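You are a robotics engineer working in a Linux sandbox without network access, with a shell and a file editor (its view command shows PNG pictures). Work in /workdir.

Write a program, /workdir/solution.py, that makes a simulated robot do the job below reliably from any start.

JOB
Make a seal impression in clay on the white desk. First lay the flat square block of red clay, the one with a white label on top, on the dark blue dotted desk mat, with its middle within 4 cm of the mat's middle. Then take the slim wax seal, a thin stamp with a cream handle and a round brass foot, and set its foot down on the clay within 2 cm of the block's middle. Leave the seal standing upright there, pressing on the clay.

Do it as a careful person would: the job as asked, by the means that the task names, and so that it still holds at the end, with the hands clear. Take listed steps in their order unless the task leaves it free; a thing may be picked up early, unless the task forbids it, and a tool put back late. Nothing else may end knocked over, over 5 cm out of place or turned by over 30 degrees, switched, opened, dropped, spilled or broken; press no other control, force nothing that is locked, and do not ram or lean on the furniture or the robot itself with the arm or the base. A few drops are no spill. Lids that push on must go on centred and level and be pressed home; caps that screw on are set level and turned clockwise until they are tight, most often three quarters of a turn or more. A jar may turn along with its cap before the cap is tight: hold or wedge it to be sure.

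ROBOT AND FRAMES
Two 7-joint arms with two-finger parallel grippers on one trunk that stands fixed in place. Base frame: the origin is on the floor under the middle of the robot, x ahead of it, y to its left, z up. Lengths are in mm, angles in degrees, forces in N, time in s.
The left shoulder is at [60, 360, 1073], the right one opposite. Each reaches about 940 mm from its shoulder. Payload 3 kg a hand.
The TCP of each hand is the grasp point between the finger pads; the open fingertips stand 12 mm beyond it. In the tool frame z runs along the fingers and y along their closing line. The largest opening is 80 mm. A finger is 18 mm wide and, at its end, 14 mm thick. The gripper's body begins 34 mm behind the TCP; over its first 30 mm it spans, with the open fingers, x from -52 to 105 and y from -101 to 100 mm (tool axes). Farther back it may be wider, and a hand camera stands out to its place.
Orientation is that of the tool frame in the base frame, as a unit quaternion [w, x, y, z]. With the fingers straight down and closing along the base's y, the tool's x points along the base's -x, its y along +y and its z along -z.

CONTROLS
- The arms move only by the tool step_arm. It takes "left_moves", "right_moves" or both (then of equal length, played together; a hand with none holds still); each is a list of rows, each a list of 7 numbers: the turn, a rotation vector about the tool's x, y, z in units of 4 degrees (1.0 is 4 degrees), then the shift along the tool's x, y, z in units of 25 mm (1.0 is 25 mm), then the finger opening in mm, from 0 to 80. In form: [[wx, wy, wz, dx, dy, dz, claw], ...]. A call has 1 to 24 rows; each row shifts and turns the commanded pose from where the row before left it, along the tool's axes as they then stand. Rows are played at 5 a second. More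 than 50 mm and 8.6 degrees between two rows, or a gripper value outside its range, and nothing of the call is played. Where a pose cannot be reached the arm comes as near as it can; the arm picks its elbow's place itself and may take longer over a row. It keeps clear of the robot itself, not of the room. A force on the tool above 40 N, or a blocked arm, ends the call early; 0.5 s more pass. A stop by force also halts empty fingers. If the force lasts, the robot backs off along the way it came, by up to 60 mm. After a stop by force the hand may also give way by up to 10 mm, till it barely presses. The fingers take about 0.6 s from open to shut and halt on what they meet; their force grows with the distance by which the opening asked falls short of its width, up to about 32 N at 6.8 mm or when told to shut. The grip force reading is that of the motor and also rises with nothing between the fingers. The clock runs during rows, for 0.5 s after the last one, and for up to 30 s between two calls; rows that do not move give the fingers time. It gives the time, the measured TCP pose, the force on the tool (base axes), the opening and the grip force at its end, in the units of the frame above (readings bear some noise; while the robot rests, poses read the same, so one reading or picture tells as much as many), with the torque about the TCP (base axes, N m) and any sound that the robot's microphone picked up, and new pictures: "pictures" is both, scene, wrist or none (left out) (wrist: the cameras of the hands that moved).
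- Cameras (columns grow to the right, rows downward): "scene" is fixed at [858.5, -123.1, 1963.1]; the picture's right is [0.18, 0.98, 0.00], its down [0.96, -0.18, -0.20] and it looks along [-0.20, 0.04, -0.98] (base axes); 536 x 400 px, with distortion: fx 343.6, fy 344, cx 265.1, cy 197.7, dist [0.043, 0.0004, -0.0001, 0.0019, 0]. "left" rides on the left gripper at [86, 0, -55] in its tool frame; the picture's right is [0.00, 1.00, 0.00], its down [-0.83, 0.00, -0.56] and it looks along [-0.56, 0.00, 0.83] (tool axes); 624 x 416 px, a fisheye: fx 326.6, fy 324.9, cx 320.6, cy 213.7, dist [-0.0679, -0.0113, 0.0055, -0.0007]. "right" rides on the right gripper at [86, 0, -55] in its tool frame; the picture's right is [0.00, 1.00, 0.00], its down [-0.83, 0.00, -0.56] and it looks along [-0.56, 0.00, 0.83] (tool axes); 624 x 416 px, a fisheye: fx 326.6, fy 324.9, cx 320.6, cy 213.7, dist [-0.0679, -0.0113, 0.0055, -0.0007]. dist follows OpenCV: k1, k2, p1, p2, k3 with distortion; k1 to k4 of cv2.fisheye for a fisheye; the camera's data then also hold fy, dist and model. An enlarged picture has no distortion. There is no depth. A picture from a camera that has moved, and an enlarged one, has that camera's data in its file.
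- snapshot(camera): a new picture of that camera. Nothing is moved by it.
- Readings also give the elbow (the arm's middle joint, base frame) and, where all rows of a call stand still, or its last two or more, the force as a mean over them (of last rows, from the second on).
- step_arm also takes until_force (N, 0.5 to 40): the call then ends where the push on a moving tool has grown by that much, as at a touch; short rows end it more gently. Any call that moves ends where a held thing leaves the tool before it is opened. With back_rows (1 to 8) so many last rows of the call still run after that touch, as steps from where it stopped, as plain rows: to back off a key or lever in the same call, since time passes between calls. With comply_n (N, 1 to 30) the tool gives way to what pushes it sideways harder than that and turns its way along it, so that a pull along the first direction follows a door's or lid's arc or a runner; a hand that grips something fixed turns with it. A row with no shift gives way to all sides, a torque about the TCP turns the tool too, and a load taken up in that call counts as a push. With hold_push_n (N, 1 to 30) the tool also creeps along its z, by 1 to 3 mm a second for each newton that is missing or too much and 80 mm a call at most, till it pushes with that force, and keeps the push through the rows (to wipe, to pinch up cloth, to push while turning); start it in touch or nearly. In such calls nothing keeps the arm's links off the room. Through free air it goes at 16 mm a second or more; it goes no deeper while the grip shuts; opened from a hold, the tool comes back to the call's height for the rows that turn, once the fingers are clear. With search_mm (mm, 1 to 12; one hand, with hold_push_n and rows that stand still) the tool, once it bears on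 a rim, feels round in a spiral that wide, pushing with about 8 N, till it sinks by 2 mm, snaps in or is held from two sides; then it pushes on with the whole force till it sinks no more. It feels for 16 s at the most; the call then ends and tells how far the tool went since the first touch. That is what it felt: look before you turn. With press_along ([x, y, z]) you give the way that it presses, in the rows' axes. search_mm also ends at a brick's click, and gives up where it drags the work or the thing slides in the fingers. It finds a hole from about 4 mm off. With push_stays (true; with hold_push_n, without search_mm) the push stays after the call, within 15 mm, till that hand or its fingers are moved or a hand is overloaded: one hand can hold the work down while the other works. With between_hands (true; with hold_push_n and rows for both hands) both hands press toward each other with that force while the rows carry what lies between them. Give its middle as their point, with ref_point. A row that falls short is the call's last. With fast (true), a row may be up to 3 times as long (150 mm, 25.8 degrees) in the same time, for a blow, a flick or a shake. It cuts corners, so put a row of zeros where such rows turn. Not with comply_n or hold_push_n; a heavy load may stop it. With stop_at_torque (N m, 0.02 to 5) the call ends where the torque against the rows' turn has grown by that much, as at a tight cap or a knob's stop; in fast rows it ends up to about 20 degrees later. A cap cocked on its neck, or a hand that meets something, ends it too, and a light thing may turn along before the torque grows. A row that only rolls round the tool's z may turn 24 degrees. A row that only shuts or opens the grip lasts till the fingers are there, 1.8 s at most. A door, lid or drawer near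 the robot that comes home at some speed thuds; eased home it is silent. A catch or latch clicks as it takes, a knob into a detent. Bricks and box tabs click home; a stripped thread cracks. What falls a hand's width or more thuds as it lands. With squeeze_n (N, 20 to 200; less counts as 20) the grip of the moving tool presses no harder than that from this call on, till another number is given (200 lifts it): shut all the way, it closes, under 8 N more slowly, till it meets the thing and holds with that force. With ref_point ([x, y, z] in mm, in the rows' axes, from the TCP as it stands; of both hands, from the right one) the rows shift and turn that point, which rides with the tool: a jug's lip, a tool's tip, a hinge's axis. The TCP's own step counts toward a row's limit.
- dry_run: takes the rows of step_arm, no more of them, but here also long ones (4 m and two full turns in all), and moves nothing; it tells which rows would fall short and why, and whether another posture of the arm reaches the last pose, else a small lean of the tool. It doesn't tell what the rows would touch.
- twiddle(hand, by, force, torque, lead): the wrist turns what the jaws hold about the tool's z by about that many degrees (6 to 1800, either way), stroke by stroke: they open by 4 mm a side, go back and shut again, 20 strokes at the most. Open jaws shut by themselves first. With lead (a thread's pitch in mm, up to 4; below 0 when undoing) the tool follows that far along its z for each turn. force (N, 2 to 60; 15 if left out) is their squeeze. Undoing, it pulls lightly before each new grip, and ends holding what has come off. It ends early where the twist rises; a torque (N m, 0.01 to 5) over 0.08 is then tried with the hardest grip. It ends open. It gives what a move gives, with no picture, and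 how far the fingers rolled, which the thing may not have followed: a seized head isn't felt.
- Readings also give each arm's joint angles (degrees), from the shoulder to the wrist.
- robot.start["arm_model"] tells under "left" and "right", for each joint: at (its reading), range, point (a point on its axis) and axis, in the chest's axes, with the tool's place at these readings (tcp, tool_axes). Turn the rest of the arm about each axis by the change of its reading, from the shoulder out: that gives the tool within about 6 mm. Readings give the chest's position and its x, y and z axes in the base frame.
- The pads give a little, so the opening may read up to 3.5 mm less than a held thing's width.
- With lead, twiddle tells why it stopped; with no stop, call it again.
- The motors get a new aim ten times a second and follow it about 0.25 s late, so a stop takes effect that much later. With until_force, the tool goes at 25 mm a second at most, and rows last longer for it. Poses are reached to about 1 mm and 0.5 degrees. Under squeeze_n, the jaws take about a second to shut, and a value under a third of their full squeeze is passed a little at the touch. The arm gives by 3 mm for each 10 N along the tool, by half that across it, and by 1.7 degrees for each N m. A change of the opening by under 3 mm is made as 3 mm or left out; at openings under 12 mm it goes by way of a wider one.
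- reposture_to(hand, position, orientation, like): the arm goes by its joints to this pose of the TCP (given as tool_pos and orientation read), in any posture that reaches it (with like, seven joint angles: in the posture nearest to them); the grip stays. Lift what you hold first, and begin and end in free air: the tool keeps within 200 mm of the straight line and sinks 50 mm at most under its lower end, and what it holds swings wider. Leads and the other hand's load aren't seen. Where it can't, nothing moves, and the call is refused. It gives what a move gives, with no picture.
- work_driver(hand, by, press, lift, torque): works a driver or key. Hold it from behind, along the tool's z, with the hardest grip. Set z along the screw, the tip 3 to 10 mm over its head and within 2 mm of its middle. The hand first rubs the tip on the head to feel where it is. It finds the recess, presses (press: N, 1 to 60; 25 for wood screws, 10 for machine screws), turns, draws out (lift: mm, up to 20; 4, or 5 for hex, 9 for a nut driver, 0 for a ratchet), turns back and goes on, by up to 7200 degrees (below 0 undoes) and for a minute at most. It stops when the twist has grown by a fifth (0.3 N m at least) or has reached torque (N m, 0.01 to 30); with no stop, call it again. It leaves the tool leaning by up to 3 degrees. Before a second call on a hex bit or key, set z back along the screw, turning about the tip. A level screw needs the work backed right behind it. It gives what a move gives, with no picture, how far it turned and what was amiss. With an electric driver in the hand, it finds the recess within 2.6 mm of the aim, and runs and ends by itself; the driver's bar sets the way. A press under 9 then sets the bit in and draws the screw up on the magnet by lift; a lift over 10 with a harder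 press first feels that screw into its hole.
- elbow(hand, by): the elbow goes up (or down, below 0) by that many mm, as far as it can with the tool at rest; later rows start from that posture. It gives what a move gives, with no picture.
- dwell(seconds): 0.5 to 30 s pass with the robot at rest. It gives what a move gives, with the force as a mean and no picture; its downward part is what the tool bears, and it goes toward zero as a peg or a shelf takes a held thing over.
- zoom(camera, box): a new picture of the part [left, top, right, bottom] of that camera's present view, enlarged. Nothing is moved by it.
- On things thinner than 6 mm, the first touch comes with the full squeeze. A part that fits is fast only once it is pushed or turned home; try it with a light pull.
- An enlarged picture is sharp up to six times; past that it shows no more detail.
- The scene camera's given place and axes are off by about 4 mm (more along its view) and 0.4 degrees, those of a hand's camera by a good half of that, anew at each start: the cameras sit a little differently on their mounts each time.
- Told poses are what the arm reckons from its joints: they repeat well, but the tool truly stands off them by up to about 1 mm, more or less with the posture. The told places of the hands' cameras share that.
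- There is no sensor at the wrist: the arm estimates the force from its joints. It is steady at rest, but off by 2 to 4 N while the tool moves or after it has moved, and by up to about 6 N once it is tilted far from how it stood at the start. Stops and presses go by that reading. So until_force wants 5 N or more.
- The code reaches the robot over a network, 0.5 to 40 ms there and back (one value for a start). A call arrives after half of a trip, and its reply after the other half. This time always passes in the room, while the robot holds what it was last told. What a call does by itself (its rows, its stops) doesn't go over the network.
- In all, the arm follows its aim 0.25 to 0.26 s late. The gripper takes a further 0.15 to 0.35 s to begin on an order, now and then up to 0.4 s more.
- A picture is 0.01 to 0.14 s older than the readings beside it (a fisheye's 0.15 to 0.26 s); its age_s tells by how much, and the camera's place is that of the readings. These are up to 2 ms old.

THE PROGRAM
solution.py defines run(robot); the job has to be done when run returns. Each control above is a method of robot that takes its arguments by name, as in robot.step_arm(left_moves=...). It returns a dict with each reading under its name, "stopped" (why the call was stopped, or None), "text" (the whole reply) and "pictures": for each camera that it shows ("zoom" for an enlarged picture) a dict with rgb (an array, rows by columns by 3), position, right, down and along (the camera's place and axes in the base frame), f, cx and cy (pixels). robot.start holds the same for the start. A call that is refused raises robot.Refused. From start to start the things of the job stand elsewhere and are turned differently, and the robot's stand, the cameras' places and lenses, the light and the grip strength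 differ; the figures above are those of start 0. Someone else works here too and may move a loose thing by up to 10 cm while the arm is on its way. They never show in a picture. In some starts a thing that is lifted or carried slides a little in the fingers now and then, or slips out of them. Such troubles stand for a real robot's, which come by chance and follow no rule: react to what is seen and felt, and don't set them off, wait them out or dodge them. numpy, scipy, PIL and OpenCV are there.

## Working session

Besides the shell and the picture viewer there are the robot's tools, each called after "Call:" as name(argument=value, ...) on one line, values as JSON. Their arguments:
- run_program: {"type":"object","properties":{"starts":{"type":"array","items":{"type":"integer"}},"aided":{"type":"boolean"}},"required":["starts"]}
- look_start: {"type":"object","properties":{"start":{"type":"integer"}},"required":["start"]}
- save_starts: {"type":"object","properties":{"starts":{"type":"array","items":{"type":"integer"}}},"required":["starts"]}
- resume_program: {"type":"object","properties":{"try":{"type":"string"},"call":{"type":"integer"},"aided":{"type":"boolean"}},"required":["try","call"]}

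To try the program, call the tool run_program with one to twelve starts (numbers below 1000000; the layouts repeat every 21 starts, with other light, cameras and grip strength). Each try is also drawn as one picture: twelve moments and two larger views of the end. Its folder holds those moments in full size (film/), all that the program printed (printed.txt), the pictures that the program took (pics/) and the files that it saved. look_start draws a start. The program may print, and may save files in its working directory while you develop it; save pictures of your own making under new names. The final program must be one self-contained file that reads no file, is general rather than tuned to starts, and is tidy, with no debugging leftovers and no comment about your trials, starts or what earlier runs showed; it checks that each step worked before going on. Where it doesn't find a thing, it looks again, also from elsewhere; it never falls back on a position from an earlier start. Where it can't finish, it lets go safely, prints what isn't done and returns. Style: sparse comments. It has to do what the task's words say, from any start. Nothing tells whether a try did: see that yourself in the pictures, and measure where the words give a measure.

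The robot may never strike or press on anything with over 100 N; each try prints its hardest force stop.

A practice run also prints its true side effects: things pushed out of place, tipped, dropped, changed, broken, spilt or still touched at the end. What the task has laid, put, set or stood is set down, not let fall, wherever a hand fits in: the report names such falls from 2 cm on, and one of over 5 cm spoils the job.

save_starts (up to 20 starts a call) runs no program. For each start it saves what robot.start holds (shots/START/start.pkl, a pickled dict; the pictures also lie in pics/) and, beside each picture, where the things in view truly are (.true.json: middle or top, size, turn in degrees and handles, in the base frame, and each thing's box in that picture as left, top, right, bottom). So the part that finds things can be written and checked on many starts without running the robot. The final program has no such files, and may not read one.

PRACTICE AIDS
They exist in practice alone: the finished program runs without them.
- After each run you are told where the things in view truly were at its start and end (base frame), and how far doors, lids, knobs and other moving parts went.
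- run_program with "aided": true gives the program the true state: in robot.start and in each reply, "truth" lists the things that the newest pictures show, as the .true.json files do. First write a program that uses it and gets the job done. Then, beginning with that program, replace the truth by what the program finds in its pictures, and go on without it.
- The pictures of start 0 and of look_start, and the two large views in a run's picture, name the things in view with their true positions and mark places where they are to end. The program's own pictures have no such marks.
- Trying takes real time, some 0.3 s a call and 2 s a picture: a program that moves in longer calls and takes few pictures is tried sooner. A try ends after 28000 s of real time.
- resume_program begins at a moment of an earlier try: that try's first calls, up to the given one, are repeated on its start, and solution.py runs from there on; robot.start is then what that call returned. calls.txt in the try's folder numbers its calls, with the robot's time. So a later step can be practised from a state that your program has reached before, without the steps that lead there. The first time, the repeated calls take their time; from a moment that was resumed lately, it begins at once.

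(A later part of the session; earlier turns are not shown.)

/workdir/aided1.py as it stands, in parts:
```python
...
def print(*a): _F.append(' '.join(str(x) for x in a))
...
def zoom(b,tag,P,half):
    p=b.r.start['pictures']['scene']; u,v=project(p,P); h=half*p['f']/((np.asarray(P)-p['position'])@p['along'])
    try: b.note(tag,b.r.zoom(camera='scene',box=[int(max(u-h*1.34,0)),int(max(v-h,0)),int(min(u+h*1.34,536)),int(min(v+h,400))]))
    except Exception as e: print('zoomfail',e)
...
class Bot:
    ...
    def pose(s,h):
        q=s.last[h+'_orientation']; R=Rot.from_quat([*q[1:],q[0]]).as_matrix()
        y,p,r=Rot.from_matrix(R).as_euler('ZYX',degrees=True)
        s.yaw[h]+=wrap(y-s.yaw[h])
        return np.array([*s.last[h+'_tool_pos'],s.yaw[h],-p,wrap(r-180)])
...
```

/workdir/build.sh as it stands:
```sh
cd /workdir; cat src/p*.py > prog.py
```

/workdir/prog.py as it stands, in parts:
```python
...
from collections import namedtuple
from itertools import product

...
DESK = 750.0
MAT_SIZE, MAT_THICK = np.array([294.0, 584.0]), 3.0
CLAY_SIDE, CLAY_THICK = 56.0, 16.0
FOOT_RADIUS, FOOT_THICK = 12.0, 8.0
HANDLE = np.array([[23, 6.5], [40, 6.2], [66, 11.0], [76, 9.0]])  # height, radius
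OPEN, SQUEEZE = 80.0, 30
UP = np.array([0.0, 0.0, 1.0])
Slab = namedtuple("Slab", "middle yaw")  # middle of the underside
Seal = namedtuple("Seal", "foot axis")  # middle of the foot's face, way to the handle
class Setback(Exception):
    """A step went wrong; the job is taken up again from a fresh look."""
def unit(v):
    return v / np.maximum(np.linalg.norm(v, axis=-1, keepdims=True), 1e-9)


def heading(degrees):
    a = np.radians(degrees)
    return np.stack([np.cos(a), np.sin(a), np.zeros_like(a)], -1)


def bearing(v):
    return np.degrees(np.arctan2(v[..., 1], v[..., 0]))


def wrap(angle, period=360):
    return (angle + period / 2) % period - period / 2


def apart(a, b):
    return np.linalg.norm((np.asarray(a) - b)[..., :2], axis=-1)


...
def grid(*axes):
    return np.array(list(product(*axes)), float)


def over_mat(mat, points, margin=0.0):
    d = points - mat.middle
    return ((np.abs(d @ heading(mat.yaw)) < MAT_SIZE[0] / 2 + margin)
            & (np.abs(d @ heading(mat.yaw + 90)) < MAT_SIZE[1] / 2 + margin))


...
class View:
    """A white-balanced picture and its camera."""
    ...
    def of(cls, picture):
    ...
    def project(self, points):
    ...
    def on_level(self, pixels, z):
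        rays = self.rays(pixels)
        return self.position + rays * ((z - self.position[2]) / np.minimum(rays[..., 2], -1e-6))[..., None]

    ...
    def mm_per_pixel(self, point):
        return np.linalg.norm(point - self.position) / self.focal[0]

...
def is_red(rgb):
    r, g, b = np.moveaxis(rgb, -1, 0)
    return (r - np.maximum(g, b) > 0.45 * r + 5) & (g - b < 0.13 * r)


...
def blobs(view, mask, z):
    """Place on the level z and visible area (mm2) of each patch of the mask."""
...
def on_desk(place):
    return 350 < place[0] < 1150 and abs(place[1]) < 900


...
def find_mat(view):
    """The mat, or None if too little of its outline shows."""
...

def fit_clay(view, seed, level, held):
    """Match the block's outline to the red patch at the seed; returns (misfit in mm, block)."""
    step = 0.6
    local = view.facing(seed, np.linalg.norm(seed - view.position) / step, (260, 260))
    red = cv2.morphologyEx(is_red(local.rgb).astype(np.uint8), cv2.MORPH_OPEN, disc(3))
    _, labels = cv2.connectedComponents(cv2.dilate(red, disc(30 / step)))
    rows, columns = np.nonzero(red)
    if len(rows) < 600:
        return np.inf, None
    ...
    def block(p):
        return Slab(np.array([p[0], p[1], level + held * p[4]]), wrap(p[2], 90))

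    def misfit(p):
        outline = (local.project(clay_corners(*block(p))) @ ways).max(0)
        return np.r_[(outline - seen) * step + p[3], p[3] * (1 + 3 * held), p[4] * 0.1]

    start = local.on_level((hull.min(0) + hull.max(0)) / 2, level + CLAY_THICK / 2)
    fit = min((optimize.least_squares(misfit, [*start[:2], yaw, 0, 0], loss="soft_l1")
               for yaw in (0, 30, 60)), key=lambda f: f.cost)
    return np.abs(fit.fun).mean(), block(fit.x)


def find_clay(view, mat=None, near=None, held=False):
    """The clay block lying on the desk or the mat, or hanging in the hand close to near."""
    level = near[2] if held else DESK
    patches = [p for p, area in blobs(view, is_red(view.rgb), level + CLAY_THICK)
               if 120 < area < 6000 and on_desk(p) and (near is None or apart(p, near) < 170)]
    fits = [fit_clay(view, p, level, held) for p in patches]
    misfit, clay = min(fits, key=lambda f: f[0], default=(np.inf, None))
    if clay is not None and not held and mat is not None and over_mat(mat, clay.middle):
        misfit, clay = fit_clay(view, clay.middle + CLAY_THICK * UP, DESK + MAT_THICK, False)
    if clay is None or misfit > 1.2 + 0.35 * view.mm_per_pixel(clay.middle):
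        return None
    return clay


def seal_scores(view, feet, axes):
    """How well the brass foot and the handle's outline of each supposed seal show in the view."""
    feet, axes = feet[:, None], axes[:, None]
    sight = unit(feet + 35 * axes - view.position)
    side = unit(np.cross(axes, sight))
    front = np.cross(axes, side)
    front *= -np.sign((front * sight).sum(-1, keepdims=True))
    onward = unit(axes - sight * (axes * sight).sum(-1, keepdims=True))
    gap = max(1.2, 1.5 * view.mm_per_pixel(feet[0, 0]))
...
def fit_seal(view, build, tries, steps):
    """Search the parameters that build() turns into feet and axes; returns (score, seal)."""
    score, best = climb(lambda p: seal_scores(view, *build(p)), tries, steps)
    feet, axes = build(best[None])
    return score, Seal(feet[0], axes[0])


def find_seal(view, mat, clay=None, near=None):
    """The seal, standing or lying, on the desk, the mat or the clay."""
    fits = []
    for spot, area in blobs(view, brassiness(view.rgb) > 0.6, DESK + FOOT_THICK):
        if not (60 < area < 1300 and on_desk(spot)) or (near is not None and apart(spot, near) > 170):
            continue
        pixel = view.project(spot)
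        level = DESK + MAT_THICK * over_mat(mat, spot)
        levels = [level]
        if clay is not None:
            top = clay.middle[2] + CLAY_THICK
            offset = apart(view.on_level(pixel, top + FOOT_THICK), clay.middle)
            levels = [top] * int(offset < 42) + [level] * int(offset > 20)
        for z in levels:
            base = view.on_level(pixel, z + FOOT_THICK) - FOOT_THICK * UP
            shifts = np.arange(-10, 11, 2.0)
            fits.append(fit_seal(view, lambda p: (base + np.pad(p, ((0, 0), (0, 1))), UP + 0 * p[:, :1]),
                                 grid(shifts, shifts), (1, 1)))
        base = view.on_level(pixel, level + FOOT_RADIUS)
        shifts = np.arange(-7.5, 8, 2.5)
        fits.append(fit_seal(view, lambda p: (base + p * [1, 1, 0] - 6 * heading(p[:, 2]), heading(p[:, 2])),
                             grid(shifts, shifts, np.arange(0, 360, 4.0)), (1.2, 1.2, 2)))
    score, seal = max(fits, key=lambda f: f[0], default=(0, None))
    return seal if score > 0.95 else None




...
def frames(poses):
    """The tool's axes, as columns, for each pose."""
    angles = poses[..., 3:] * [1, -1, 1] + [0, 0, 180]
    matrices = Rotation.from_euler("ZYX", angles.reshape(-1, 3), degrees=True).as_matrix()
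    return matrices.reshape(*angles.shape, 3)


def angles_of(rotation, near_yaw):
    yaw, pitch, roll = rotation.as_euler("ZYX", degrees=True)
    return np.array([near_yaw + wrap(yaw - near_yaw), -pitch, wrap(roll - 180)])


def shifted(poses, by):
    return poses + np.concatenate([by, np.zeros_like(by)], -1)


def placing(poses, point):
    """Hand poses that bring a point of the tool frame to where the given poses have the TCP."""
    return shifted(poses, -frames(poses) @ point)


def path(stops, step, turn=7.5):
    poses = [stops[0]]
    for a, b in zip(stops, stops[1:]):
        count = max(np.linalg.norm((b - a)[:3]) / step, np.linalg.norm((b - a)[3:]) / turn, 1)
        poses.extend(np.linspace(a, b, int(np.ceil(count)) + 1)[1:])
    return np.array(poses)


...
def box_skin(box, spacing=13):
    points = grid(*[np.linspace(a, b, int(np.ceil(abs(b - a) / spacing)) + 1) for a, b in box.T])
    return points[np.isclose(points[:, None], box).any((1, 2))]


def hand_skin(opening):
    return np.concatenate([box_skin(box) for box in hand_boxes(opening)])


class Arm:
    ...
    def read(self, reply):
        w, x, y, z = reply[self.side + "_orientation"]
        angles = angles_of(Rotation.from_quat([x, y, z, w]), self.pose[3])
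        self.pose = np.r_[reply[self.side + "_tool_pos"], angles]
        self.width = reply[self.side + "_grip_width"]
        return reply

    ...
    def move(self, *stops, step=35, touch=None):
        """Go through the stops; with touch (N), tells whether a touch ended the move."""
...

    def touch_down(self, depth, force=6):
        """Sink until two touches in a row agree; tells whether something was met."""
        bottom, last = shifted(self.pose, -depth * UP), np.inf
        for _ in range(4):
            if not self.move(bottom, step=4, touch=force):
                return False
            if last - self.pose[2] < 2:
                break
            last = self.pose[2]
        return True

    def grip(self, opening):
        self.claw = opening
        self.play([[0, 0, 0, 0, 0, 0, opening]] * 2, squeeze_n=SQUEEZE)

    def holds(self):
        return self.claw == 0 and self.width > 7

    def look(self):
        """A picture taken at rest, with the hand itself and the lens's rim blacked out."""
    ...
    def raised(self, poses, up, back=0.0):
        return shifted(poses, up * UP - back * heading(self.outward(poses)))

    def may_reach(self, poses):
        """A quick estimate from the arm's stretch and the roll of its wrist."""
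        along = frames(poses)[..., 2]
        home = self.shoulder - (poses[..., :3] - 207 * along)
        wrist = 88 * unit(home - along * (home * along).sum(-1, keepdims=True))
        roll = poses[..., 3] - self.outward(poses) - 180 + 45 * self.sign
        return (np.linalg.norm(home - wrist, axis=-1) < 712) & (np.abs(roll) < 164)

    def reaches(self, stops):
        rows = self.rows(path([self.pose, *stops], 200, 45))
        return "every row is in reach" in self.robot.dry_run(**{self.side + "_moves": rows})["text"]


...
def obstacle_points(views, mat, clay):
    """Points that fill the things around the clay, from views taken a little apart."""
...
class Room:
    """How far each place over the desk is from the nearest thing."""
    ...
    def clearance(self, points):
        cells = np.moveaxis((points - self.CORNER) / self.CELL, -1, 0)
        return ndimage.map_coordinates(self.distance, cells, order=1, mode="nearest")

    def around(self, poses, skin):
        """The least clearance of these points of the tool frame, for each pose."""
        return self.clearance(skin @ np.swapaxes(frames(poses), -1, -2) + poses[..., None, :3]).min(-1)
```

View /workdir/view/m.png

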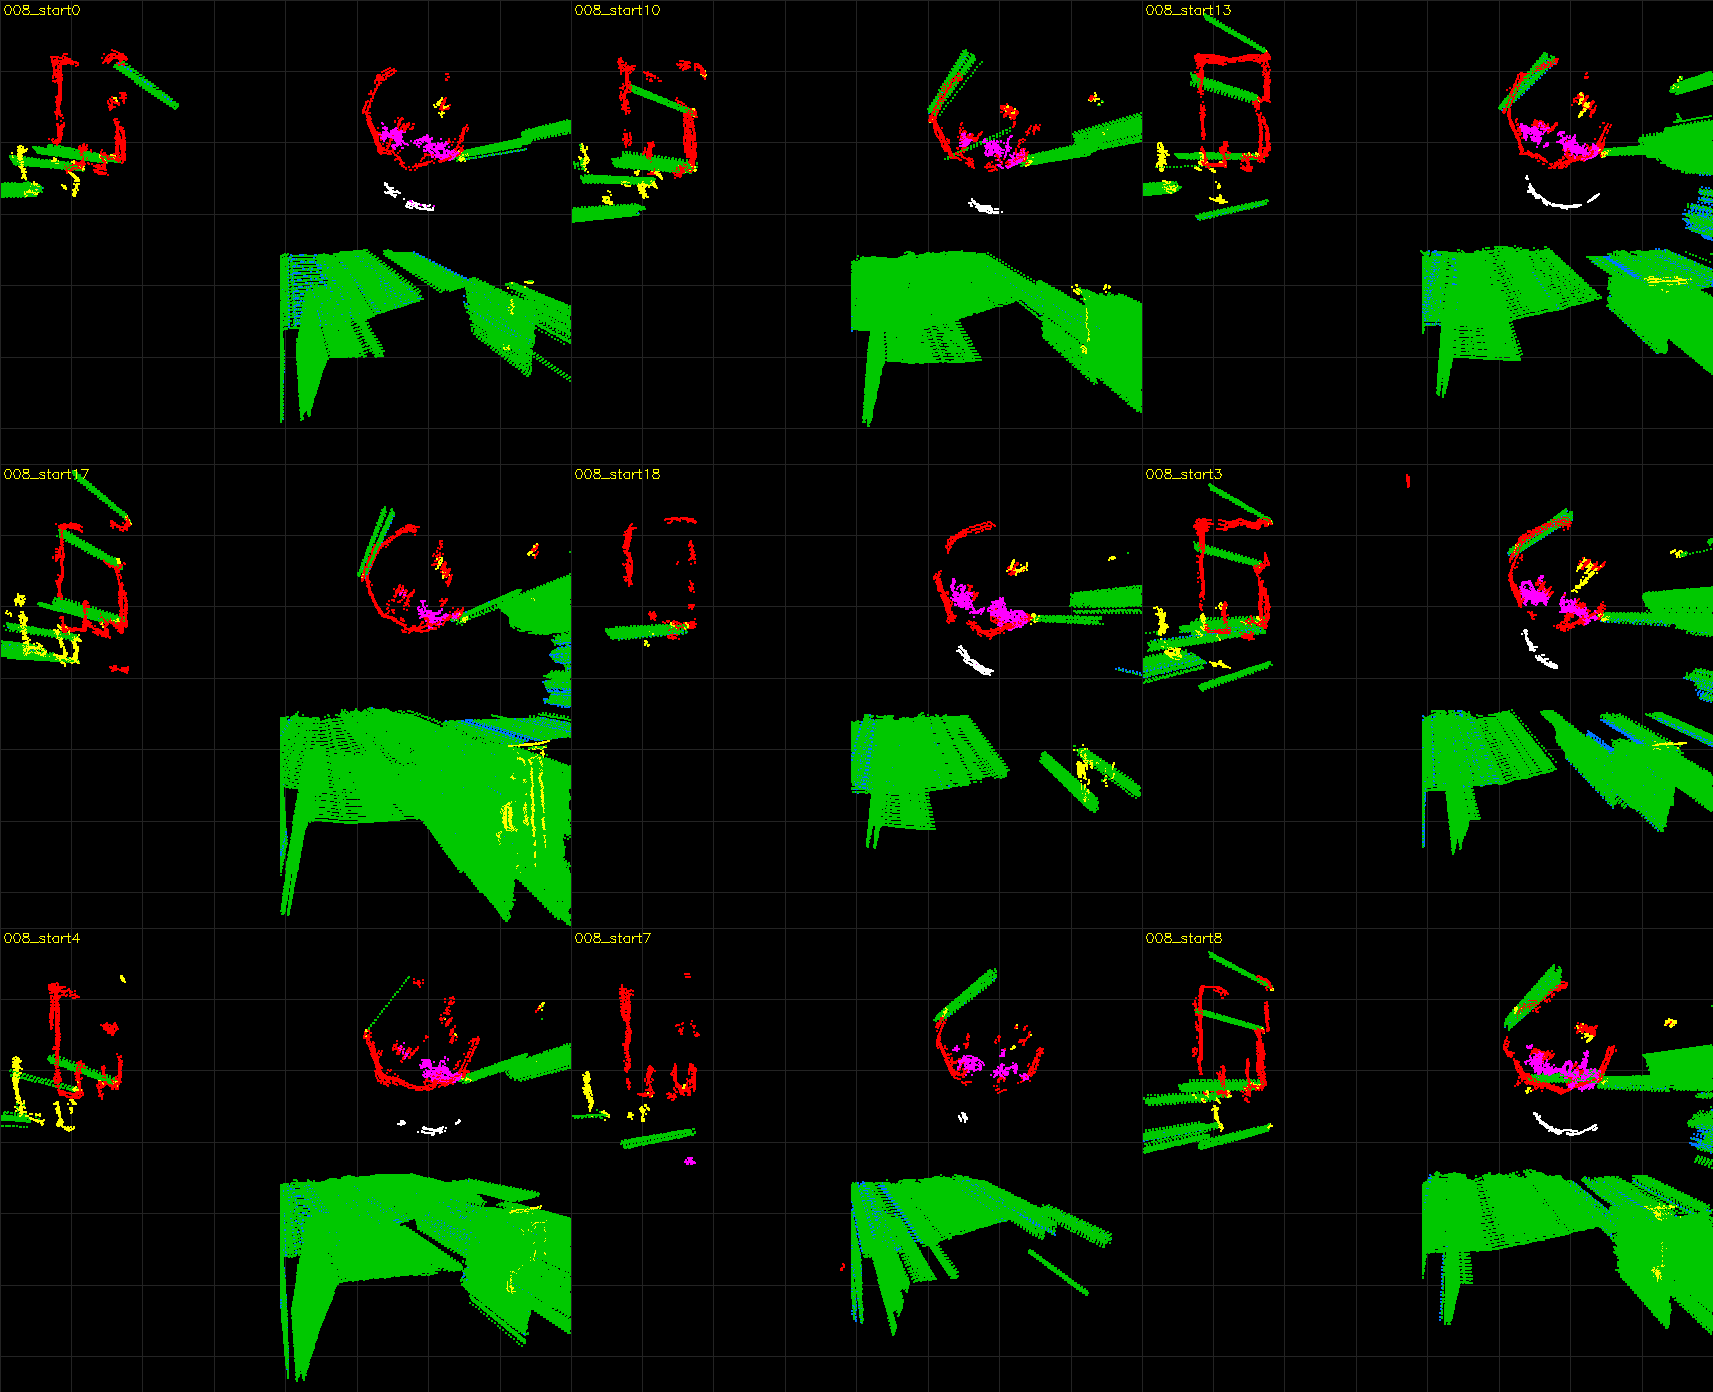

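```bash
cd /workdir && python - <<'E'
s=open('src/p2_vision.py').read()
s=s.replace("def fit_clay(view, seed, level, held):","def fit_clay(view, seed, level):")
s=s.replace("level + held * p[4]]), wrap","level]), wrap")
s=s.replace("p[3] * (1 + 3 * held), p[4] * 0.1]","p[3]]").replace("[*start[:2], yaw, 0, 0]","[*start[:2], yaw, 0]")
a=s.index('def find_clay'); b=s.index('def seal_scores')
s=s[:a]+'''def find_clay(view, mat, near=None):
    patches = [p for p, area in blobs(view, is_red(view.rgb), DESK + CLAY_THICK)
               if 120 < area < 6000 and on_desk(p) and (near is None or apart(p, near) < 170)]
    fits = [fit_clay(view, p, level_at(mat, p)) for p in patches]
    misfit, clay = min(fits, key=lambda f: f[0], default=(np.inf, None))
    if clay is None or misfit > 1.2 + 0.35 * view.mm_per_pixel(clay.middle):
        return None
    return clay


'''+s[b:]
s=s.replace("level = DESK + MAT_THICK * over_mat(mat, spot)","level = level_at(mat, spot)")
s=s.replace("def find_seal(view, mat, clay=None, near=None):","def find_seal(view, mat, clay, near=None):")
s=s.replace('''        levels = [level]
        if clay is not None:
            top = clay.middle[2] + CLAY_THICK
            offset = apart(view.on_level(pixel, top + FOOT_THICK), clay.middle)
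            levels = [top] * int(offset < 42) + [level] * int(offset > 20)
        for z in levels:
''','''        top = clay.middle[2] + CLAY_THICK
        offset = apart(view.on_level(pixel, top + FOOT_THICK), clay.middle)
        for z in [top] * int(offset < 42) + [level] * int(offset > 20):
''')
s+='''

def find_held_seal(view, grip, level=None):
    """The seal hanging from the grip; level is the height of its foot, where that is known."""
    def build(p):
        feet = grip + p
        return feet, unit(grip - feet)

    shifts = np.arange(-39, 40, 3.0)
    drops = -SEAL_GRIP + np.arange(-9, 7, 3.0) if level is None else [level - grip[2]]
    score, seal = fit_seal(view, build, grid(shifts, shifts, drops), (1.5, 1.5, 1.5 * (level is None)))
    return seal if score > 0.7 else None
'''
open('src/p2_vision.py','w').write(s)
s=open('src/p1_head.py').read()
s=s.replace("OPEN, SQUEEZE","SEAL_GRIP = 64.0  # from the foot to the handle's thickest part\nOPEN, SQUEEZE")
s=s.replace("from itertools import product","from heapq import heappop, heappush\nfrom itertools import islice, product")
s+='''

def level_at(mat, point):
    return DESK + MAT_THICK * over_mat(mat, point)
'''
open('src/p1_head.py','w').write(s)
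s=open('src/p3_arm.py').read()
a=s.index('    def touch_down'); b=s.index('    def grip')
s=s[:a]+'''    def feel(self, goal, force=6):
        """Creep to the goal; tells whether something bars the way, which takes two touches at one height."""
        last = np.inf
        for _ in range(4):
            if not self.move(goal, step=5, touch=force):
                return False
            if last - self.pose[2] < 2:
                break
            last = self.pose[2]
        return True

'''+s[b:]
open('src/p3_arm.py','w').write(s)
E
cat > src/p5_plans.py <<'E'


# ---------------------------------------------------------------- plans

HAND = hand_skin(OPEN)


def clay_skin(clay):
    half = CLAY_SIDE / 2
    skin = box_skin(np.array([[-half, -half, 0], [half, half, CLAY_THICK]]))
    return clay.middle + skin @ np.array([heading(clay.yaw), heading(clay.yaw + 90), UP])


def tip_drop(lean):
    """How far the fingertips' lowest edge is under the TCP."""
    return 12 * np.cos(np.radians(lean)) + 9 * np.abs(np.sin(np.radians(lean)))


def coming_down(arm, poses):
    """Each pose with a place to look from and a place just above it before it."""
    return np.stack([arm.raised(poses, 100, 55), arm.raised(poses, 38, 10), poses], 1)


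def clay_grasps(arm, clay):
    """Ways to take the block by two sides, with their costs; leaning gives reach."""
    face, askew, lean, short = grid((-90, 0, 90), range(-15, 16, 5), range(6, 47, 4), (0, 6, 12)).T
    ahead = arm.camera_ahead + arm.outward(clay.middle)
    yaw = ahead + wrap(clay.yaw - ahead, 90) + face + askew
    places = clay.middle - short[:, None] * heading(yaw) + (3.5 + tip_drop(lean))[:, None] * UP
    costs = np.abs(askew) + 0.4 * np.abs(lean - 22) + 0.5 * short + 0.08 * np.abs(yaw - ahead)
    return coming_down(arm, np.c_[places, yaw, lean, 0 * yaw]), costs


def clay_slides(arm, clay, shift):
    """Ways to slide the block by the shift with one fingertip on its top."""
    finger, turn, lean, roll, short = grid((-1, 1), range(-60, 61, 12), range(10, 59, 8), (0, 12), (0, 10, 19)).T
    outward = arm.outward(clay.middle)
    spots = clay.middle + CLAY_THICK * UP - short[:, None] * heading(outward)
    poses = np.c_[spots, arm.camera_ahead + outward + turn, lean, finger * roll]
    tips = np.c_[np.full(len(lean), -9), finger * (47 + roll / 2), np.full(len(lean), 12)]
    poses = shifted(poses, -(frames(poses) @ tips[..., None])[..., 0])
    plans = np.concatenate([coming_down(arm, poses), shifted(poses, shift)[:, None]], 1)
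    return plans, 0.3 * np.abs(lean - 26) + 0.1 * np.abs(turn) + 0.3 * roll + 0.6 * short


def seal_grasps(arm, seal):
    """Ways to take the seal by its handle; a lying one is taken so that it can be stood up."""
    knob = seal.foot + SEAL_GRIP * seal.axis
    behind = 180 + arm.outward(knob)
    if seal.axis[2] > 0.9:
        turn, lean = grid(range(-90, 91, 15), (-35, -25, -15, -5)).T
        yaw, places = behind + turn, np.tile(knob, (len(turn), 1))
        costs = 0.2 * np.abs(turn) + 0.5 * np.abs(lean + 15)
    else:
        turn, lean = grid((-360, 0, 360), (-24, -18, 34, 39)).T
        yaw = behind + wrap(bearing(seal.axis) + 180 * (lean > 0) - behind) + turn
        places = knob + (2.5 - FOOT_RADIUS + tip_drop(lean))[:, None] * UP
        costs = 0.02 * np.abs(yaw - behind) + np.where(lean > 0, 39 - lean, 34 + lean)
    return coming_down(arm, np.c_[places, yaw, lean, 0 * yaw]), costs


def uprighted(arm, seal):
    """The hand's angles with which the held seal would be upright."""
    way = np.cross(seal.axis, UP)
    turn = Rotation.from_rotvec(unit(way) * np.arccos(seal.axis[2].clip(-1, 1)))
    return angles_of(turn * Rotation.from_matrix(frames(arm.pose)), arm.pose[3])


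def ranked(room, arm, plans, costs, skin=HAND, margin=8):
    """The plans that seem in reach and stay clear, cheapest first; a near miss adds to the cost."""
    queue = sorted((cost, False, k) for k, cost in enumerate(costs))
    while queue:
        cost, checked, k = heappop(queue)
        if checked:
            yield cost, plans[k]
        elif arm.may_reach(plans[k][1:]).all():
            gaps = room.around(path(plans[k], 15), skin)
            if gaps.min() >= margin:
                heappush(queue, (cost + np.mean(np.maximum(30 - gaps, 0) ** 2) / 6, True, k))
E
cat > src/p6_job.py <<'E'


# ---------------------------------------------------------------- the job

class Job:
    ROUNDS = 14
    CLAY_TOLERANCE, SEAL_TOLERANCE = 28, 13
    LIFT = 16  # things travel low, so that a slip can't end in a real fall

    def __init__(self, robot):
        self.robot = robot
        self.arms = [Arm(robot, "left"), Arm(robot, "right")]
        self.scene, self.scene_error = None, np.zeros(3)
        self.mat = None
        self.obstacles, self.room = None, Room()
        self.barred = []
        self.seal_handled = False
        self.missing = "the clay is not on the mat's middle and the seal is not on it"

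    def do(self):
        for _ in range(self.ROUNDS):
            try:
                if self.next_step():
                    break
            except (Setback, self.robot.Refused) as trouble:
                print("Setback:", trouble)
        for arm in self.arms:
            try:
                self.withdraw(arm)
            except (Setback, self.robot.Refused) as trouble:
                print(f"The {arm.side} hand is not clear:", trouble)
        print("Not done: " + self.missing if self.missing else "Done: the seal stands on the clay.")

    def next_step(self):
        """Take stock with both hands clear and do what is due; tells whether the job is done."""
        for arm in self.arms:
            self.withdraw(arm)
        self.locate_mat()
        clay = self.search("clay", lambda view: find_clay(view, self.mat), [self.scene])
        laid = apart(clay.middle, self.mat.middle) < self.CLAY_TOLERANCE
        self.missing = ("the seal is not on the clay" if laid
                        else "the clay is not on the mat's middle with the seal on it")
        if not laid and not self.seal_handled:
            self.lay_clay(clay)
            return False
        seal, clay = self.search("seal", lambda view: self.both(view, clay))
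        offset = apart(seal.foot, clay.middle)
        if laid and seal.axis[2] > 0.9 and offset < self.SEAL_TOLERANCE:
            self.missing = None
            return True
        if laid or offset < 130:
            self.move_seal(seal, clay, onto_clay=laid)
        else:
            self.lay_clay(clay)
        return False

    # looking

    def overhead(self, picture):
        view = View.of(picture)
        view.position += self.scene_error
        return view

    def locate_mat(self):
        for spread in (0, 90, 180):
            for arm in self.arms * (spread > 0):
                self.travel(arm, shifted(arm.pose, np.array([-30, 90 * arm.sign, 0])))
            self.scene = self.overhead(self.robot.snapshot(camera="scene")["pictures"]["scene"])
            mat = find_mat(self.scene)
            if mat is not None:
                self.mat = mat
                return
        raise Setback("the mat is not to be seen")

    def views(self):
        """Enlarged parts of the desk from above, then looks with each hand."""
        along = heading(wrap(self.mat.yaw, 180) + 90)
        height, width = self.scene.rgb.shape[:2]
        for offset, ahead, size in ((0, 0, 130), (350, 110, 290), (-350, 110, 290), (0, 110, 290)):
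            place = self.mat.middle + offset * along + [ahead, 0, 0]
            half = np.array([width / height, 1]) * size / self.scene.mm_per_pixel(place)
            middle = self.scene.project(place).clip(half, [width, height] - half)
            box = [int(edge) for edge in np.r_[middle - half, middle + half]]
            yield self.overhead(self.robot.zoom(camera="scene", box=box)["pictures"]["zoom"])
        for arm in self.arms:
            for offset, back in ((400, 40), (120, 120), (300, 160)):
                place = self.mat.middle + arm.sign * offset * along + [-back, 0, 240]
                self.travel(arm, np.r_[place, 180, 0, 0])
                yield arm.look()
            self.withdraw(arm)

    def search(self, name, find, first=()):
        for view in chain(first, self.views()):
            found = find(view)
            if found is not None:
                for arm in self.arms:
                    self.withdraw(arm)
                return found
        raise Setback(f"the {name} is not to be seen")

    def both(self, view, clay):
        """Seal and clay as one view has them, so that its error drops out of their distance."""
        clay = find_clay(view, self.mat, clay.middle) or clay
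        seal = find_seal(view, self.mat, clay)
        return seal and (seal, clay)

    def survey(self, arm, clay):
        """Map what stands around the clay from well back; returns the clay as seen from there."""
        outward = arm.outward(clay.middle)
        lookout = arm.raised(np.r_[clay.middle, arm.camera_ahead + outward, 67, 0], 270, 205)
        arm.move(np.r_[arm.pose[:3], lookout[3], 0, 0], lookout)
        views = []
        for aside, lower in ((0, 0), (1, 0), (1, 1), (0, 1)):
            arm.move(shifted(arm.raised(lookout, -30 * lower, 40 * lower), -50 * aside * arm.sign * heading(outward + 90)))
            views.append(arm.look())
        seen = find_clay(views[0], self.mat, clay.middle) or find_clay(views[-1], self.mat, clay.middle) or clay
        if apart(seen.middle, clay.middle) < 30:
            error = (seen.middle - clay.middle) * [1, 1, 0]
            self.scene_error += error
            self.mat = Slab(self.mat.middle + error, self.mat.yaw)
        self.obstacles = obstacle_points(views, self.mat, seen)
        self.room = Room(self.obstacles)
        return seen

    def true_camera(self, arm, seal, see):
        """Measure the hand camera's error: it turns with the hand, while the seal stays put."""
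        first, turns = arm.pose, np.array([80, -80, 55, -55])
        spins = Rotation.from_euler("z", turns[:, None], degrees=True).as_matrix()
        others = np.c_[seal.foot + spins @ (first[:3] - seal.foot), first[3:] + np.outer(turns, [1, 0, 0])]
        plan = self.choose(arm, [np.array([first, other]) for other in others], range(4))
        if plan is None:
            arm.camera_error = np.zeros(3)
            return
        arm.move(plan[1])
        again = see(arm.look(), seal)
        if again is not None:
            spin = frames(arm.pose) @ frames(first).T
            error = np.linalg.solve((spin - np.eye(3))[:2, :2], (again.foot - seal.foot)[:2])
            if np.linalg.norm(error) < 11:
                arm.camera_error = np.r_[error, 0] @ frames(first)

    # moving

    def nearer(self, place):
        return min(self.arms, key=lambda arm: apart(arm.shoulder, place))

    def choose(self, arm, plans, costs, room=None, **options):
        fresh = (plan for _, plan in ranked(room or self.room, arm, plans, costs, **options)
                 if not any(np.linalg.norm(plan - pose, axis=1).min() < 22 for pose in self.barred))
        return next((plan for plan in islice(fresh, 15) if arm.reaches(plan)), None)

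    def travel(self, arm, goal):
        """Go to the goal, by a way farther up and back where the straight one is tight."""
        if np.linalg.norm(goal - arm.pose) < 5:
            return
        detours = grid((0, 40, 90), (0, 70, 150))
        plans = [np.array([arm.pose, arm.raised(arm.pose, *d), arm.raised(goal, *d), goal]) for d in detours]
        margin = min(8, self.room.around(arm.pose, HAND) - 2)
        for _, plan in ranked(self.room, arm, plans, 0.05 * detours.sum(1), margin=margin):
            arm.move(*plan[1:], step=30)
            return
        raise Setback(f"the {arm.side} arm finds no free way")

    def withdraw(self, arm):
        """Set down what the hand holds, and take the hand back to its place beside the mat."""
        if arm.holds():
            arm.feel(arm.raised(arm.pose, -70))
            arm.grip(OPEN)
        if arm.pose[2] < DESK + 110:
            arm.move(arm.raised(arm.pose, 42), step=12)
        if arm.claw != OPEN:
            arm.grip(OPEN)
        yaw = np.clip(arm.pose[3], *sorted([180, arm.camera_ahead]))
        self.travel(arm, np.r_[arm.shoulder[:2] + [400, 20 * arm.sign], DESK + 240, yaw, 0, 0])

    def close_in(self, arm, thing, see, plan):
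        """Come to just above a thing, looking at each stage and starting over where it has moved."""
        for _ in range(6):
            self.travel(arm, plan(thing)[0])
            guess, thing = thing, see(arm.look(), thing)
            if thing is None:
                raise Setback("the hand's camera doesn't find the thing where it was")
            if apart(thing[0], guess[0]) > 25:
                continue
            if isinstance(thing, Seal) and arm.camera_error is None:
                self.true_camera(arm, thing, see)
            stops = plan(thing)
            self.travel(arm, stops[0])
            arm.move(stops[1], step=20)
            seen = see(arm.look(), thing)
            if seen is not None and not has_moved(thing, seen, 12 if isinstance(thing, Seal) else 7):
                return seen, shifted(stops, seen[0] - thing[0])
            arm.move(stops[0], step=20)
            thing = seen or thing
        raise Setback("the thing doesn't stay where it is seen")

    def take(self, arm, thing, see, stops, widths):
        arm.move(stops[1])
        if arm.feel(stops[2], force=8) and arm.pose[2] > stops[2][2] + 3:
            self.barred.append(stops[2])
            raise Setback("something is in the hand's way")
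        seen = see(arm.look(), thing)
        if seen is not None and has_moved(thing, seen, 9):
            raise Setback("the thing has moved")
        arm.grip(0)
        if not widths[0] < arm.width < widths[1]:
            arm.grip(OPEN)
            raise Setback("the fingers didn't get a proper hold")

    def carry(self, arm, poses):
        arm.move(*poses, step=22)
        if not arm.holds():
            raise Setback("the thing slipped out of the fingers")

    # the clay

    def lay_clay(self, clay):
        def see(view, last):
            return find_clay(view, self.mat, last.middle)

        def plan(block):
            return self.plan_for_clay(arm, block)

        arm = self.nearer(clay.middle)
        if self.obstacles is None:
            clay = self.survey(arm, clay)
        clay, stops = self.close_in(arm, clay, see, plan)
        if len(stops) == 4:
            self.slide(arm, stops)
            return
        self.take(arm, clay, see, stops, (50, 62))

        frame = frames(arm.pose)
        held = Slab(arm.pose[:3] + (((clay.middle - arm.pose[:3]) @ frame) * [1, 0, 1]) @ frame.T, arm.pose[3])
        skin = np.concatenate([hand_skin(CLAY_SIDE), (clay_skin(held) - arm.pose[:3]) @ frame])
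        way = (self.mat.middle - held.middle) * [1, 1, 0]
        options = grid((0.25, 0.5, 0.75), range(-120, 121, 30), (self.LIFT, self.LIFT + 22, self.LIFT + 55))
        plans = [shifted(arm.pose, np.array([0 * way, part * way + aside * heading(bearing(way) + 90), way]) + lift * UP)
                 for part, aside, lift in options]
        margin = min(8, self.room.around(plans[0][0], skin) - 2)
        route = self.choose(arm, plans, 0.04 * np.abs(options[:, 1]) + 2 * options[:, 2], skin=skin, margin=margin)
        if route is None:
            self.barred.append(stops[2])
            raise Setback("there is no free way to the mat with this hold")
        bottom = arm.pose[2] - clay.middle[2] + DESK - 6
        self.carry(arm, route)
        if not arm.feel(np.r_[arm.pose[:2], bottom, arm.pose[3:]]):
            raise Setback("the clay didn't touch the mat")
        arm.grip(OPEN)

    def plan_for_clay(self, arm, clay):
        """Stops for a grasp or, where none is free and in reach, for sliding the block to a better place."""
        stops = self.choose(arm, *clay_grasps(arm, clay))
        if stops is not None:
            return stops
        skin, spots = clay_skin(clay), []
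        for angle, length in grid(range(0, 360, 20), (35, 70, 105)):
            shift = length * heading(angle)
            place = clay.middle + shift
            gaps = self.room.clearance(skin + np.linspace(0, 1, 9)[:, None, None] * shift).min(1)
            climbs = clay.middle[2] == DESK and over_mat(self.mat, skin + shift, 4).any()
            if gaps.min() >= min(8, gaps[0] - 1) and gaps[-1] >= 8 and not climbs:
                plans, costs = clay_grasps(arm, Slab(place, clay.yaw))
                easy = costs < 16
                cost, _ = next(ranked(self.room, arm, plans[easy, 1:], costs[easy], margin=14), (150, None))
                spots.append((cost + 0.05 * length + 0.1 * apart(place, arm.shoulder) - 0.2 * min(gaps[-1], 60), shift))
        for _, shift in sorted(spots, key=lambda spot: spot[0])[:8]:
            stops = self.choose(arm, *clay_slides(arm, clay, shift))
            if stops is not None:
                return stops
        self.barred.clear()
        self.obstacles = None
        raise Setback("the hand can't get at the clay")

    def slide(self, arm, stops):
        touch, end = stops[2:]
        arm.move(arm.raised(touch, 12), step=12)
        if not arm.feel(arm.raised(touch, -6), force=5) or arm.pose[2] > touch[2] + 5:
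            self.barred.append(touch)
            raise Setback("the fingertip didn't come down on the clay")
        pressing = arm.raised(arm.pose, -1.5)
        arm.move(pressing, pressing + end - touch, step=8)

    # the seal

    def move_seal(self, seal, clay, onto_clay):
        """Stand the seal on the clay or, while the clay is out of place, on the mat's end."""
        def see(view, last):
            return find_seal(view, self.mat, clay, last.foot)

        def plan(thing):
            stops = self.choose(arm, *seal_grasps(arm, thing), room=room, margin=3)
            if stops is None:
                self.barred.clear()
                raise Setback("the hand can't get at the seal")
            return stops

        arm = self.nearer(seal.foot + [0, 130, 0])
        room = Room(np.concatenate([clay_skin(clay)] + [self.obstacles] * (self.obstacles is not None)))
        seal, stops = self.close_in(arm, seal, see, plan)
        self.seal_handled = True
        self.take(arm, seal, see, stops, (14, 26))

        top = clay.middle + CLAY_THICK * UP
        aside = self.mat.middle + 240 * arm.sign * heading(wrap(self.mat.yaw, 180) + 90) + MAT_THICK * UP
        foot = (seal.foot - arm.pose[:3]) @ frames(arm.pose) * [1, 0, 1]
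        self.carry(arm, self.seal_route(arm, seal, foot, top if onto_clay else aside))
        if onto_clay and not self.press(arm, clay):
            self.carry(arm, placing(np.r_[aside[:2], top[2] + self.LIFT, arm.pose[3:]], foot)[None])
            raise Setback("the clay has been moved")

    def seal_route(self, arm, seal, foot, target):
        """Poses that bring the seal's foot over the target, turning the seal upright on the way."""
        angles = uprighted(arm, seal)
        yaw = arm.outward(target) + (180 if angles[1] < 0 else arm.camera_ahead)
        start, high = seal.foot + self.LIFT * UP, max(target[2], seal.foot[2]) + self.LIFT
        distance, back = apart(start, target), heading(bearing(start - target))
        places = [np.r_[(target + min(distance, d) * back)[:2], z] for d, z in ((170, start[2]), (100, high), (0, high))]
        turns = np.array([0, 20, -20, 40, -40, 65, -65])
        plans = []
        for turn in turns:
            final = np.r_[yaw + turn, angles[1:]]
            middle = final if distance > 170 else arm.pose[3:]
            stops = [np.r_[start, arm.pose[3:]], np.r_[places[0], middle], np.r_[places[1], middle], np.r_[places[2], final]]
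            plans.append(placing(path(stops, 22), foot))
        route = self.choose(arm, plans, 0.2 * np.abs(turns), skin=hand_skin(20), margin=4)
        if route is None:
            raise Setback("there is no way to stand the seal up from this hold")
        return route

    def press(self, arm, clay):
        """Set the foot on the clay's middle, correcting what has slid in the fingers."""
        level = None
        for tries_left in range(4, -1, -1):
            view = arm.look()
            if not arm.holds():
                raise Setback("the seal slipped out of the fingers")
            seen = find_clay(view, self.mat, clay.middle)
            if level is None and (seen is None or apart(seen.middle, clay.middle) > 30):
                return False
            clay = seen or clay
            grip = arm.pose[:3]
            seal = find_held_seal(view, grip, level) or Seal(grip - SEAL_GRIP * UP, UP)
            leans = seal.axis[2] < np.cos(np.radians(7))
            if level is not None and (not tries_left or apart(seal.foot, clay.middle) < 5 and not leans):
                return True
            clear = 0 if level is None else 10
            angles = uprighted(arm, seal) if leans else arm.pose[3:]
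            over = np.r_[clay.middle[:2], seal.foot[2] + clear, angles]
            self.carry(arm, [arm.raised(arm.pose, clear), placing(over, (seal.foot - grip) @ frames(arm.pose))])
            if not arm.feel(arm.raised(arm.pose, -self.LIFT - 10), force=7):
                raise Setback("the seal didn't touch the clay")
            level = clay.middle[2] + CLAY_THICK


def has_moved(before, after, limit):
    if isinstance(before, Seal):
        turned = before.axis @ after.axis < 0.95
    else:
        turned = abs(wrap(before.yaw - after.yaw, 90)) > 6
    return turned or apart(before[0], after[0]) > limit


def run(robot):
    Job(robot).do()
E
sed -i 's/from itertools import islice, product/from itertools import chain, islice, product/' src/p1_head.py; sh build.sh; python -c "import prog"; wc prog.py
```

```text
 1008  5753 46733 prog.py
```

```bash
cd /workdir && python - <<'E'
s=open('src/p6_job.py').read()
a=s.index('    def true_camera'); b=s.index('    # moving')
s=s[:a]+'''    def true_camera(self, arm, seal, see):
        """Measure the hand camera's error, which turns with the hand; returns the seal without it."""
        first, turns, error = arm.pose, np.array([80, -80, 55, -55]), np.zeros(3)
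        spins = Rotation.from_euler("z", turns[:, None], degrees=True).as_matrix()
        others = np.c_[seal.foot + spins @ (first[:3] - seal.foot), first[3:] + np.outer(turns, [1, 0, 0])]
        plan = self.choose(arm, [np.array([first, other]) for other in others], range(4))
        if plan is not None:
            arm.move(plan[1])
            again = see(arm.look(), seal)
            if again is not None and apart(again.foot, seal.foot) < 14:
                spin = frames(arm.pose) @ frames(first).T
                error[:2] = np.linalg.solve((spin - np.eye(3))[:2, :2], (again.foot - seal.foot)[:2])
        arm.camera_error = error @ frames(first)
        return Seal(seal.foot - error, seal.axis)

'''+s[b:]
s=s.replace("                self.true_camera(arm, thing, see)","                thing = self.true_camera(arm, thing, see)")
s=s.replace("has_moved(thing, seen, 12 if isinstance(thing, Seal) else 7)","has_moved(thing, seen, 7)")
s=s.replace('''            raise Setback("the clay has been moved")
''','''            raise Setback("the clay has been moved")
        self.withdraw(arm)
''')
open('src/p6_job.py','w').write(s)
E
cat > dev_log.py <<'E'

import pickle, sys, time, builtins, traceback
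LOG=[]; 
def note(*a): LOG.append(' '.join(str(x) for x in a))
def print(*a): note('PRINT',*a); builtins.print(*a)
def _r(x):
    if x is None: return None
    if isinstance(x,np.ndarray): return np.round(x,1).tolist()
    if isinstance(x,tuple): return [_r(y) for y in x]
    return round(float(x),1)
class Spy:
    def __init__(s,robot): s.r=robot; s.start=robot.start; s.Refused=robot.Refused; s.n=0; s.T={}; s.pics=[]; s.seen(robot.start)
    def seen(s,r):
        now={t['name']:t for t in r.get('truth',[])}; s.T.update(now)
        return ' '.join(f"{n[:4]}{now[n]['centre']}y{now[n]['yaw']}t{now[n]['tilt']}" for n in('clay block','wax seal') if n in now)
    def __getattr__(s,name):
        def call(**kw):
            s.n+=1; f=sys._getframe(1); names=[]
            while f and f.f_code.co_name not in('next_step','do','run'): names.append(f.f_code.co_name); f=f.f_back
            r=getattr(s.r,name)(**kw); h='left' if 'left_moves' in kw else 'right'
            tag='<'.join(n for n in names if n not in('play','<genexpr>'))
            if name=='step_arm':
                w,x,y,z=r[h+'_orientation']
                note(s.n,tag,r['t'],h[0],r[h+'_tool_pos'],_r(angles_of(Rotation.from_quat([x,y,z,w]),180)),'F',r[h+'_ft_force'],'w',r[h+'_grip_width'],(r['stopped'] or '')[:70],s.seen(r),[(k,r[k]) for k in r if 'sound' in k and r[k]] or '')
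            elif name=='dry_run': note(s.n,tag,r['text'][:200].replace('\n',' '))
            else: note(s.n,tag,name,s.seen(r))
            return r
        return call
def spy_on(name):
    f=globals()[name]
    def g(*a,**k):
        t=time.time(); r=f(*a,**k); note('   ',name,_r(r),round(time.time()-t,1)); KEEP.append((name,dict(vars(a[0]),rgb=a[0].rgb.astype(np.float16)),[tuple(x) if isinstance(x,tuple) else x for x in a[1:]],r and tuple(r),dict(SPY[0].T))); return r
    globals()[name]=g
KEEP=[]; SPY=[]
for _n in('find_mat','find_clay','find_seal','find_held_seal'): spy_on(_n)
_choose=Job.choose
def choose(self,arm,plans,costs,**k):
    t=time.time(); r=_choose(self,arm,plans,costs,**k)
    note('    choose',len(plans),r is not None and (_r(r[min(2,len(r)-1)]),_r(r[-1]),_r(k.get('room',self.room).around(path(r,15),k.get('skin',HAND)).min())),round(time.time()-t,1)); return r
Job.choose=choose
def prepare(job): pass
def run(robot):
    spy=Spy(robot); SPY.append(spy); job=Job(spy)
    try:
        prepare(job); job.do()
    except Exception: note(traceback.format_exc()); raise
    finally:
        open('log.txt','w').write('\n'.join(LOG)+'\n'); pickle.dump((KEEP,job.obstacles,job.mat and tuple(job.mat)),open('keep.pkl','wb'))
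E
sh build.sh; cat prog.py dev_log.py > solution.py
```

```text
(no output)
```

Call:
run_program(starts=[1], aided=true)

```text
start 1: the program ran to its end; ended at 103 s after 61 calls; force stops 0; side effects: none; picture: runs/009_start1/film.png
truly, at the start (base frame, mm): clay block middle [917.0, -340.0, 758.0], turned 90.0 degrees; dotted desk mat middle [683.0, -75.0, 751.0], turned 180.0 degrees; wax seal middle [816.0, 348.0, 790.0], turned -174.0 degrees; note pad middle [670.0, -460.0, 774.0], turned 171.0 degrees; order pad middle [690.0, -468.0, 766.0], turned -176.0 degrees; spiral sketchbook middle [685.0, -470.0, 756.0], turned 177.0 degrees; staple box middle [920.0, -70.0, 794.0], turned 180.0 degrees; binder clip middle [983.0, 111.0, 756.0], turned -157.0 degrees; binder clip middle [985.0, 81.0, 756.0], turned 158.0 degrees; stapler arm middle [983.0, -16.0, 792.0], turned to -0.0 degrees (shut 0.0, open 6.0)
truly, at the end (base frame, mm): clay block middle [678.0, -71.0, 761.0], turned 90.0 degrees; dotted desk mat middle [683.0, -75.0, 751.0], turned -180.0 degrees; wax seal middle [671.0, -67.0, 809.0], turned 151.0 degrees; note pad middle [670.0, -460.0, 774.0], turned 171.0 degrees; order pad middle [690.0, -468.0, 766.0], turned -176.0 degrees; spiral sketchbook middle [685.0, -470.0, 756.0], turned 177.0 degrees; spiral diary middle [680.0, -700.0, 775.0], turned 176.0 degrees; fineliner middle [689.0, -705.0, 791.0], turned -177.0 degrees; pen case lid middle [690.0, -719.0, 805.0], turned to -0.0 degrees (shut 0.0, open 110.0)
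truly, parts that move: stapler arm turns from 0 (shut) to 6 (open) degrees: -0 at the start, -0 to -0 on the way, -0 at the end; pen case lid turns from 0 (shut) to 110 (open) degrees: -0 at the start, -0 to -0 on the way, -0 at the end; clip case lid turns from 0 (shut) to 110 (open) degrees: -0 at the start, -0 to -0 on the way, -0 at the end
Done: the seal stands on the clay.
```

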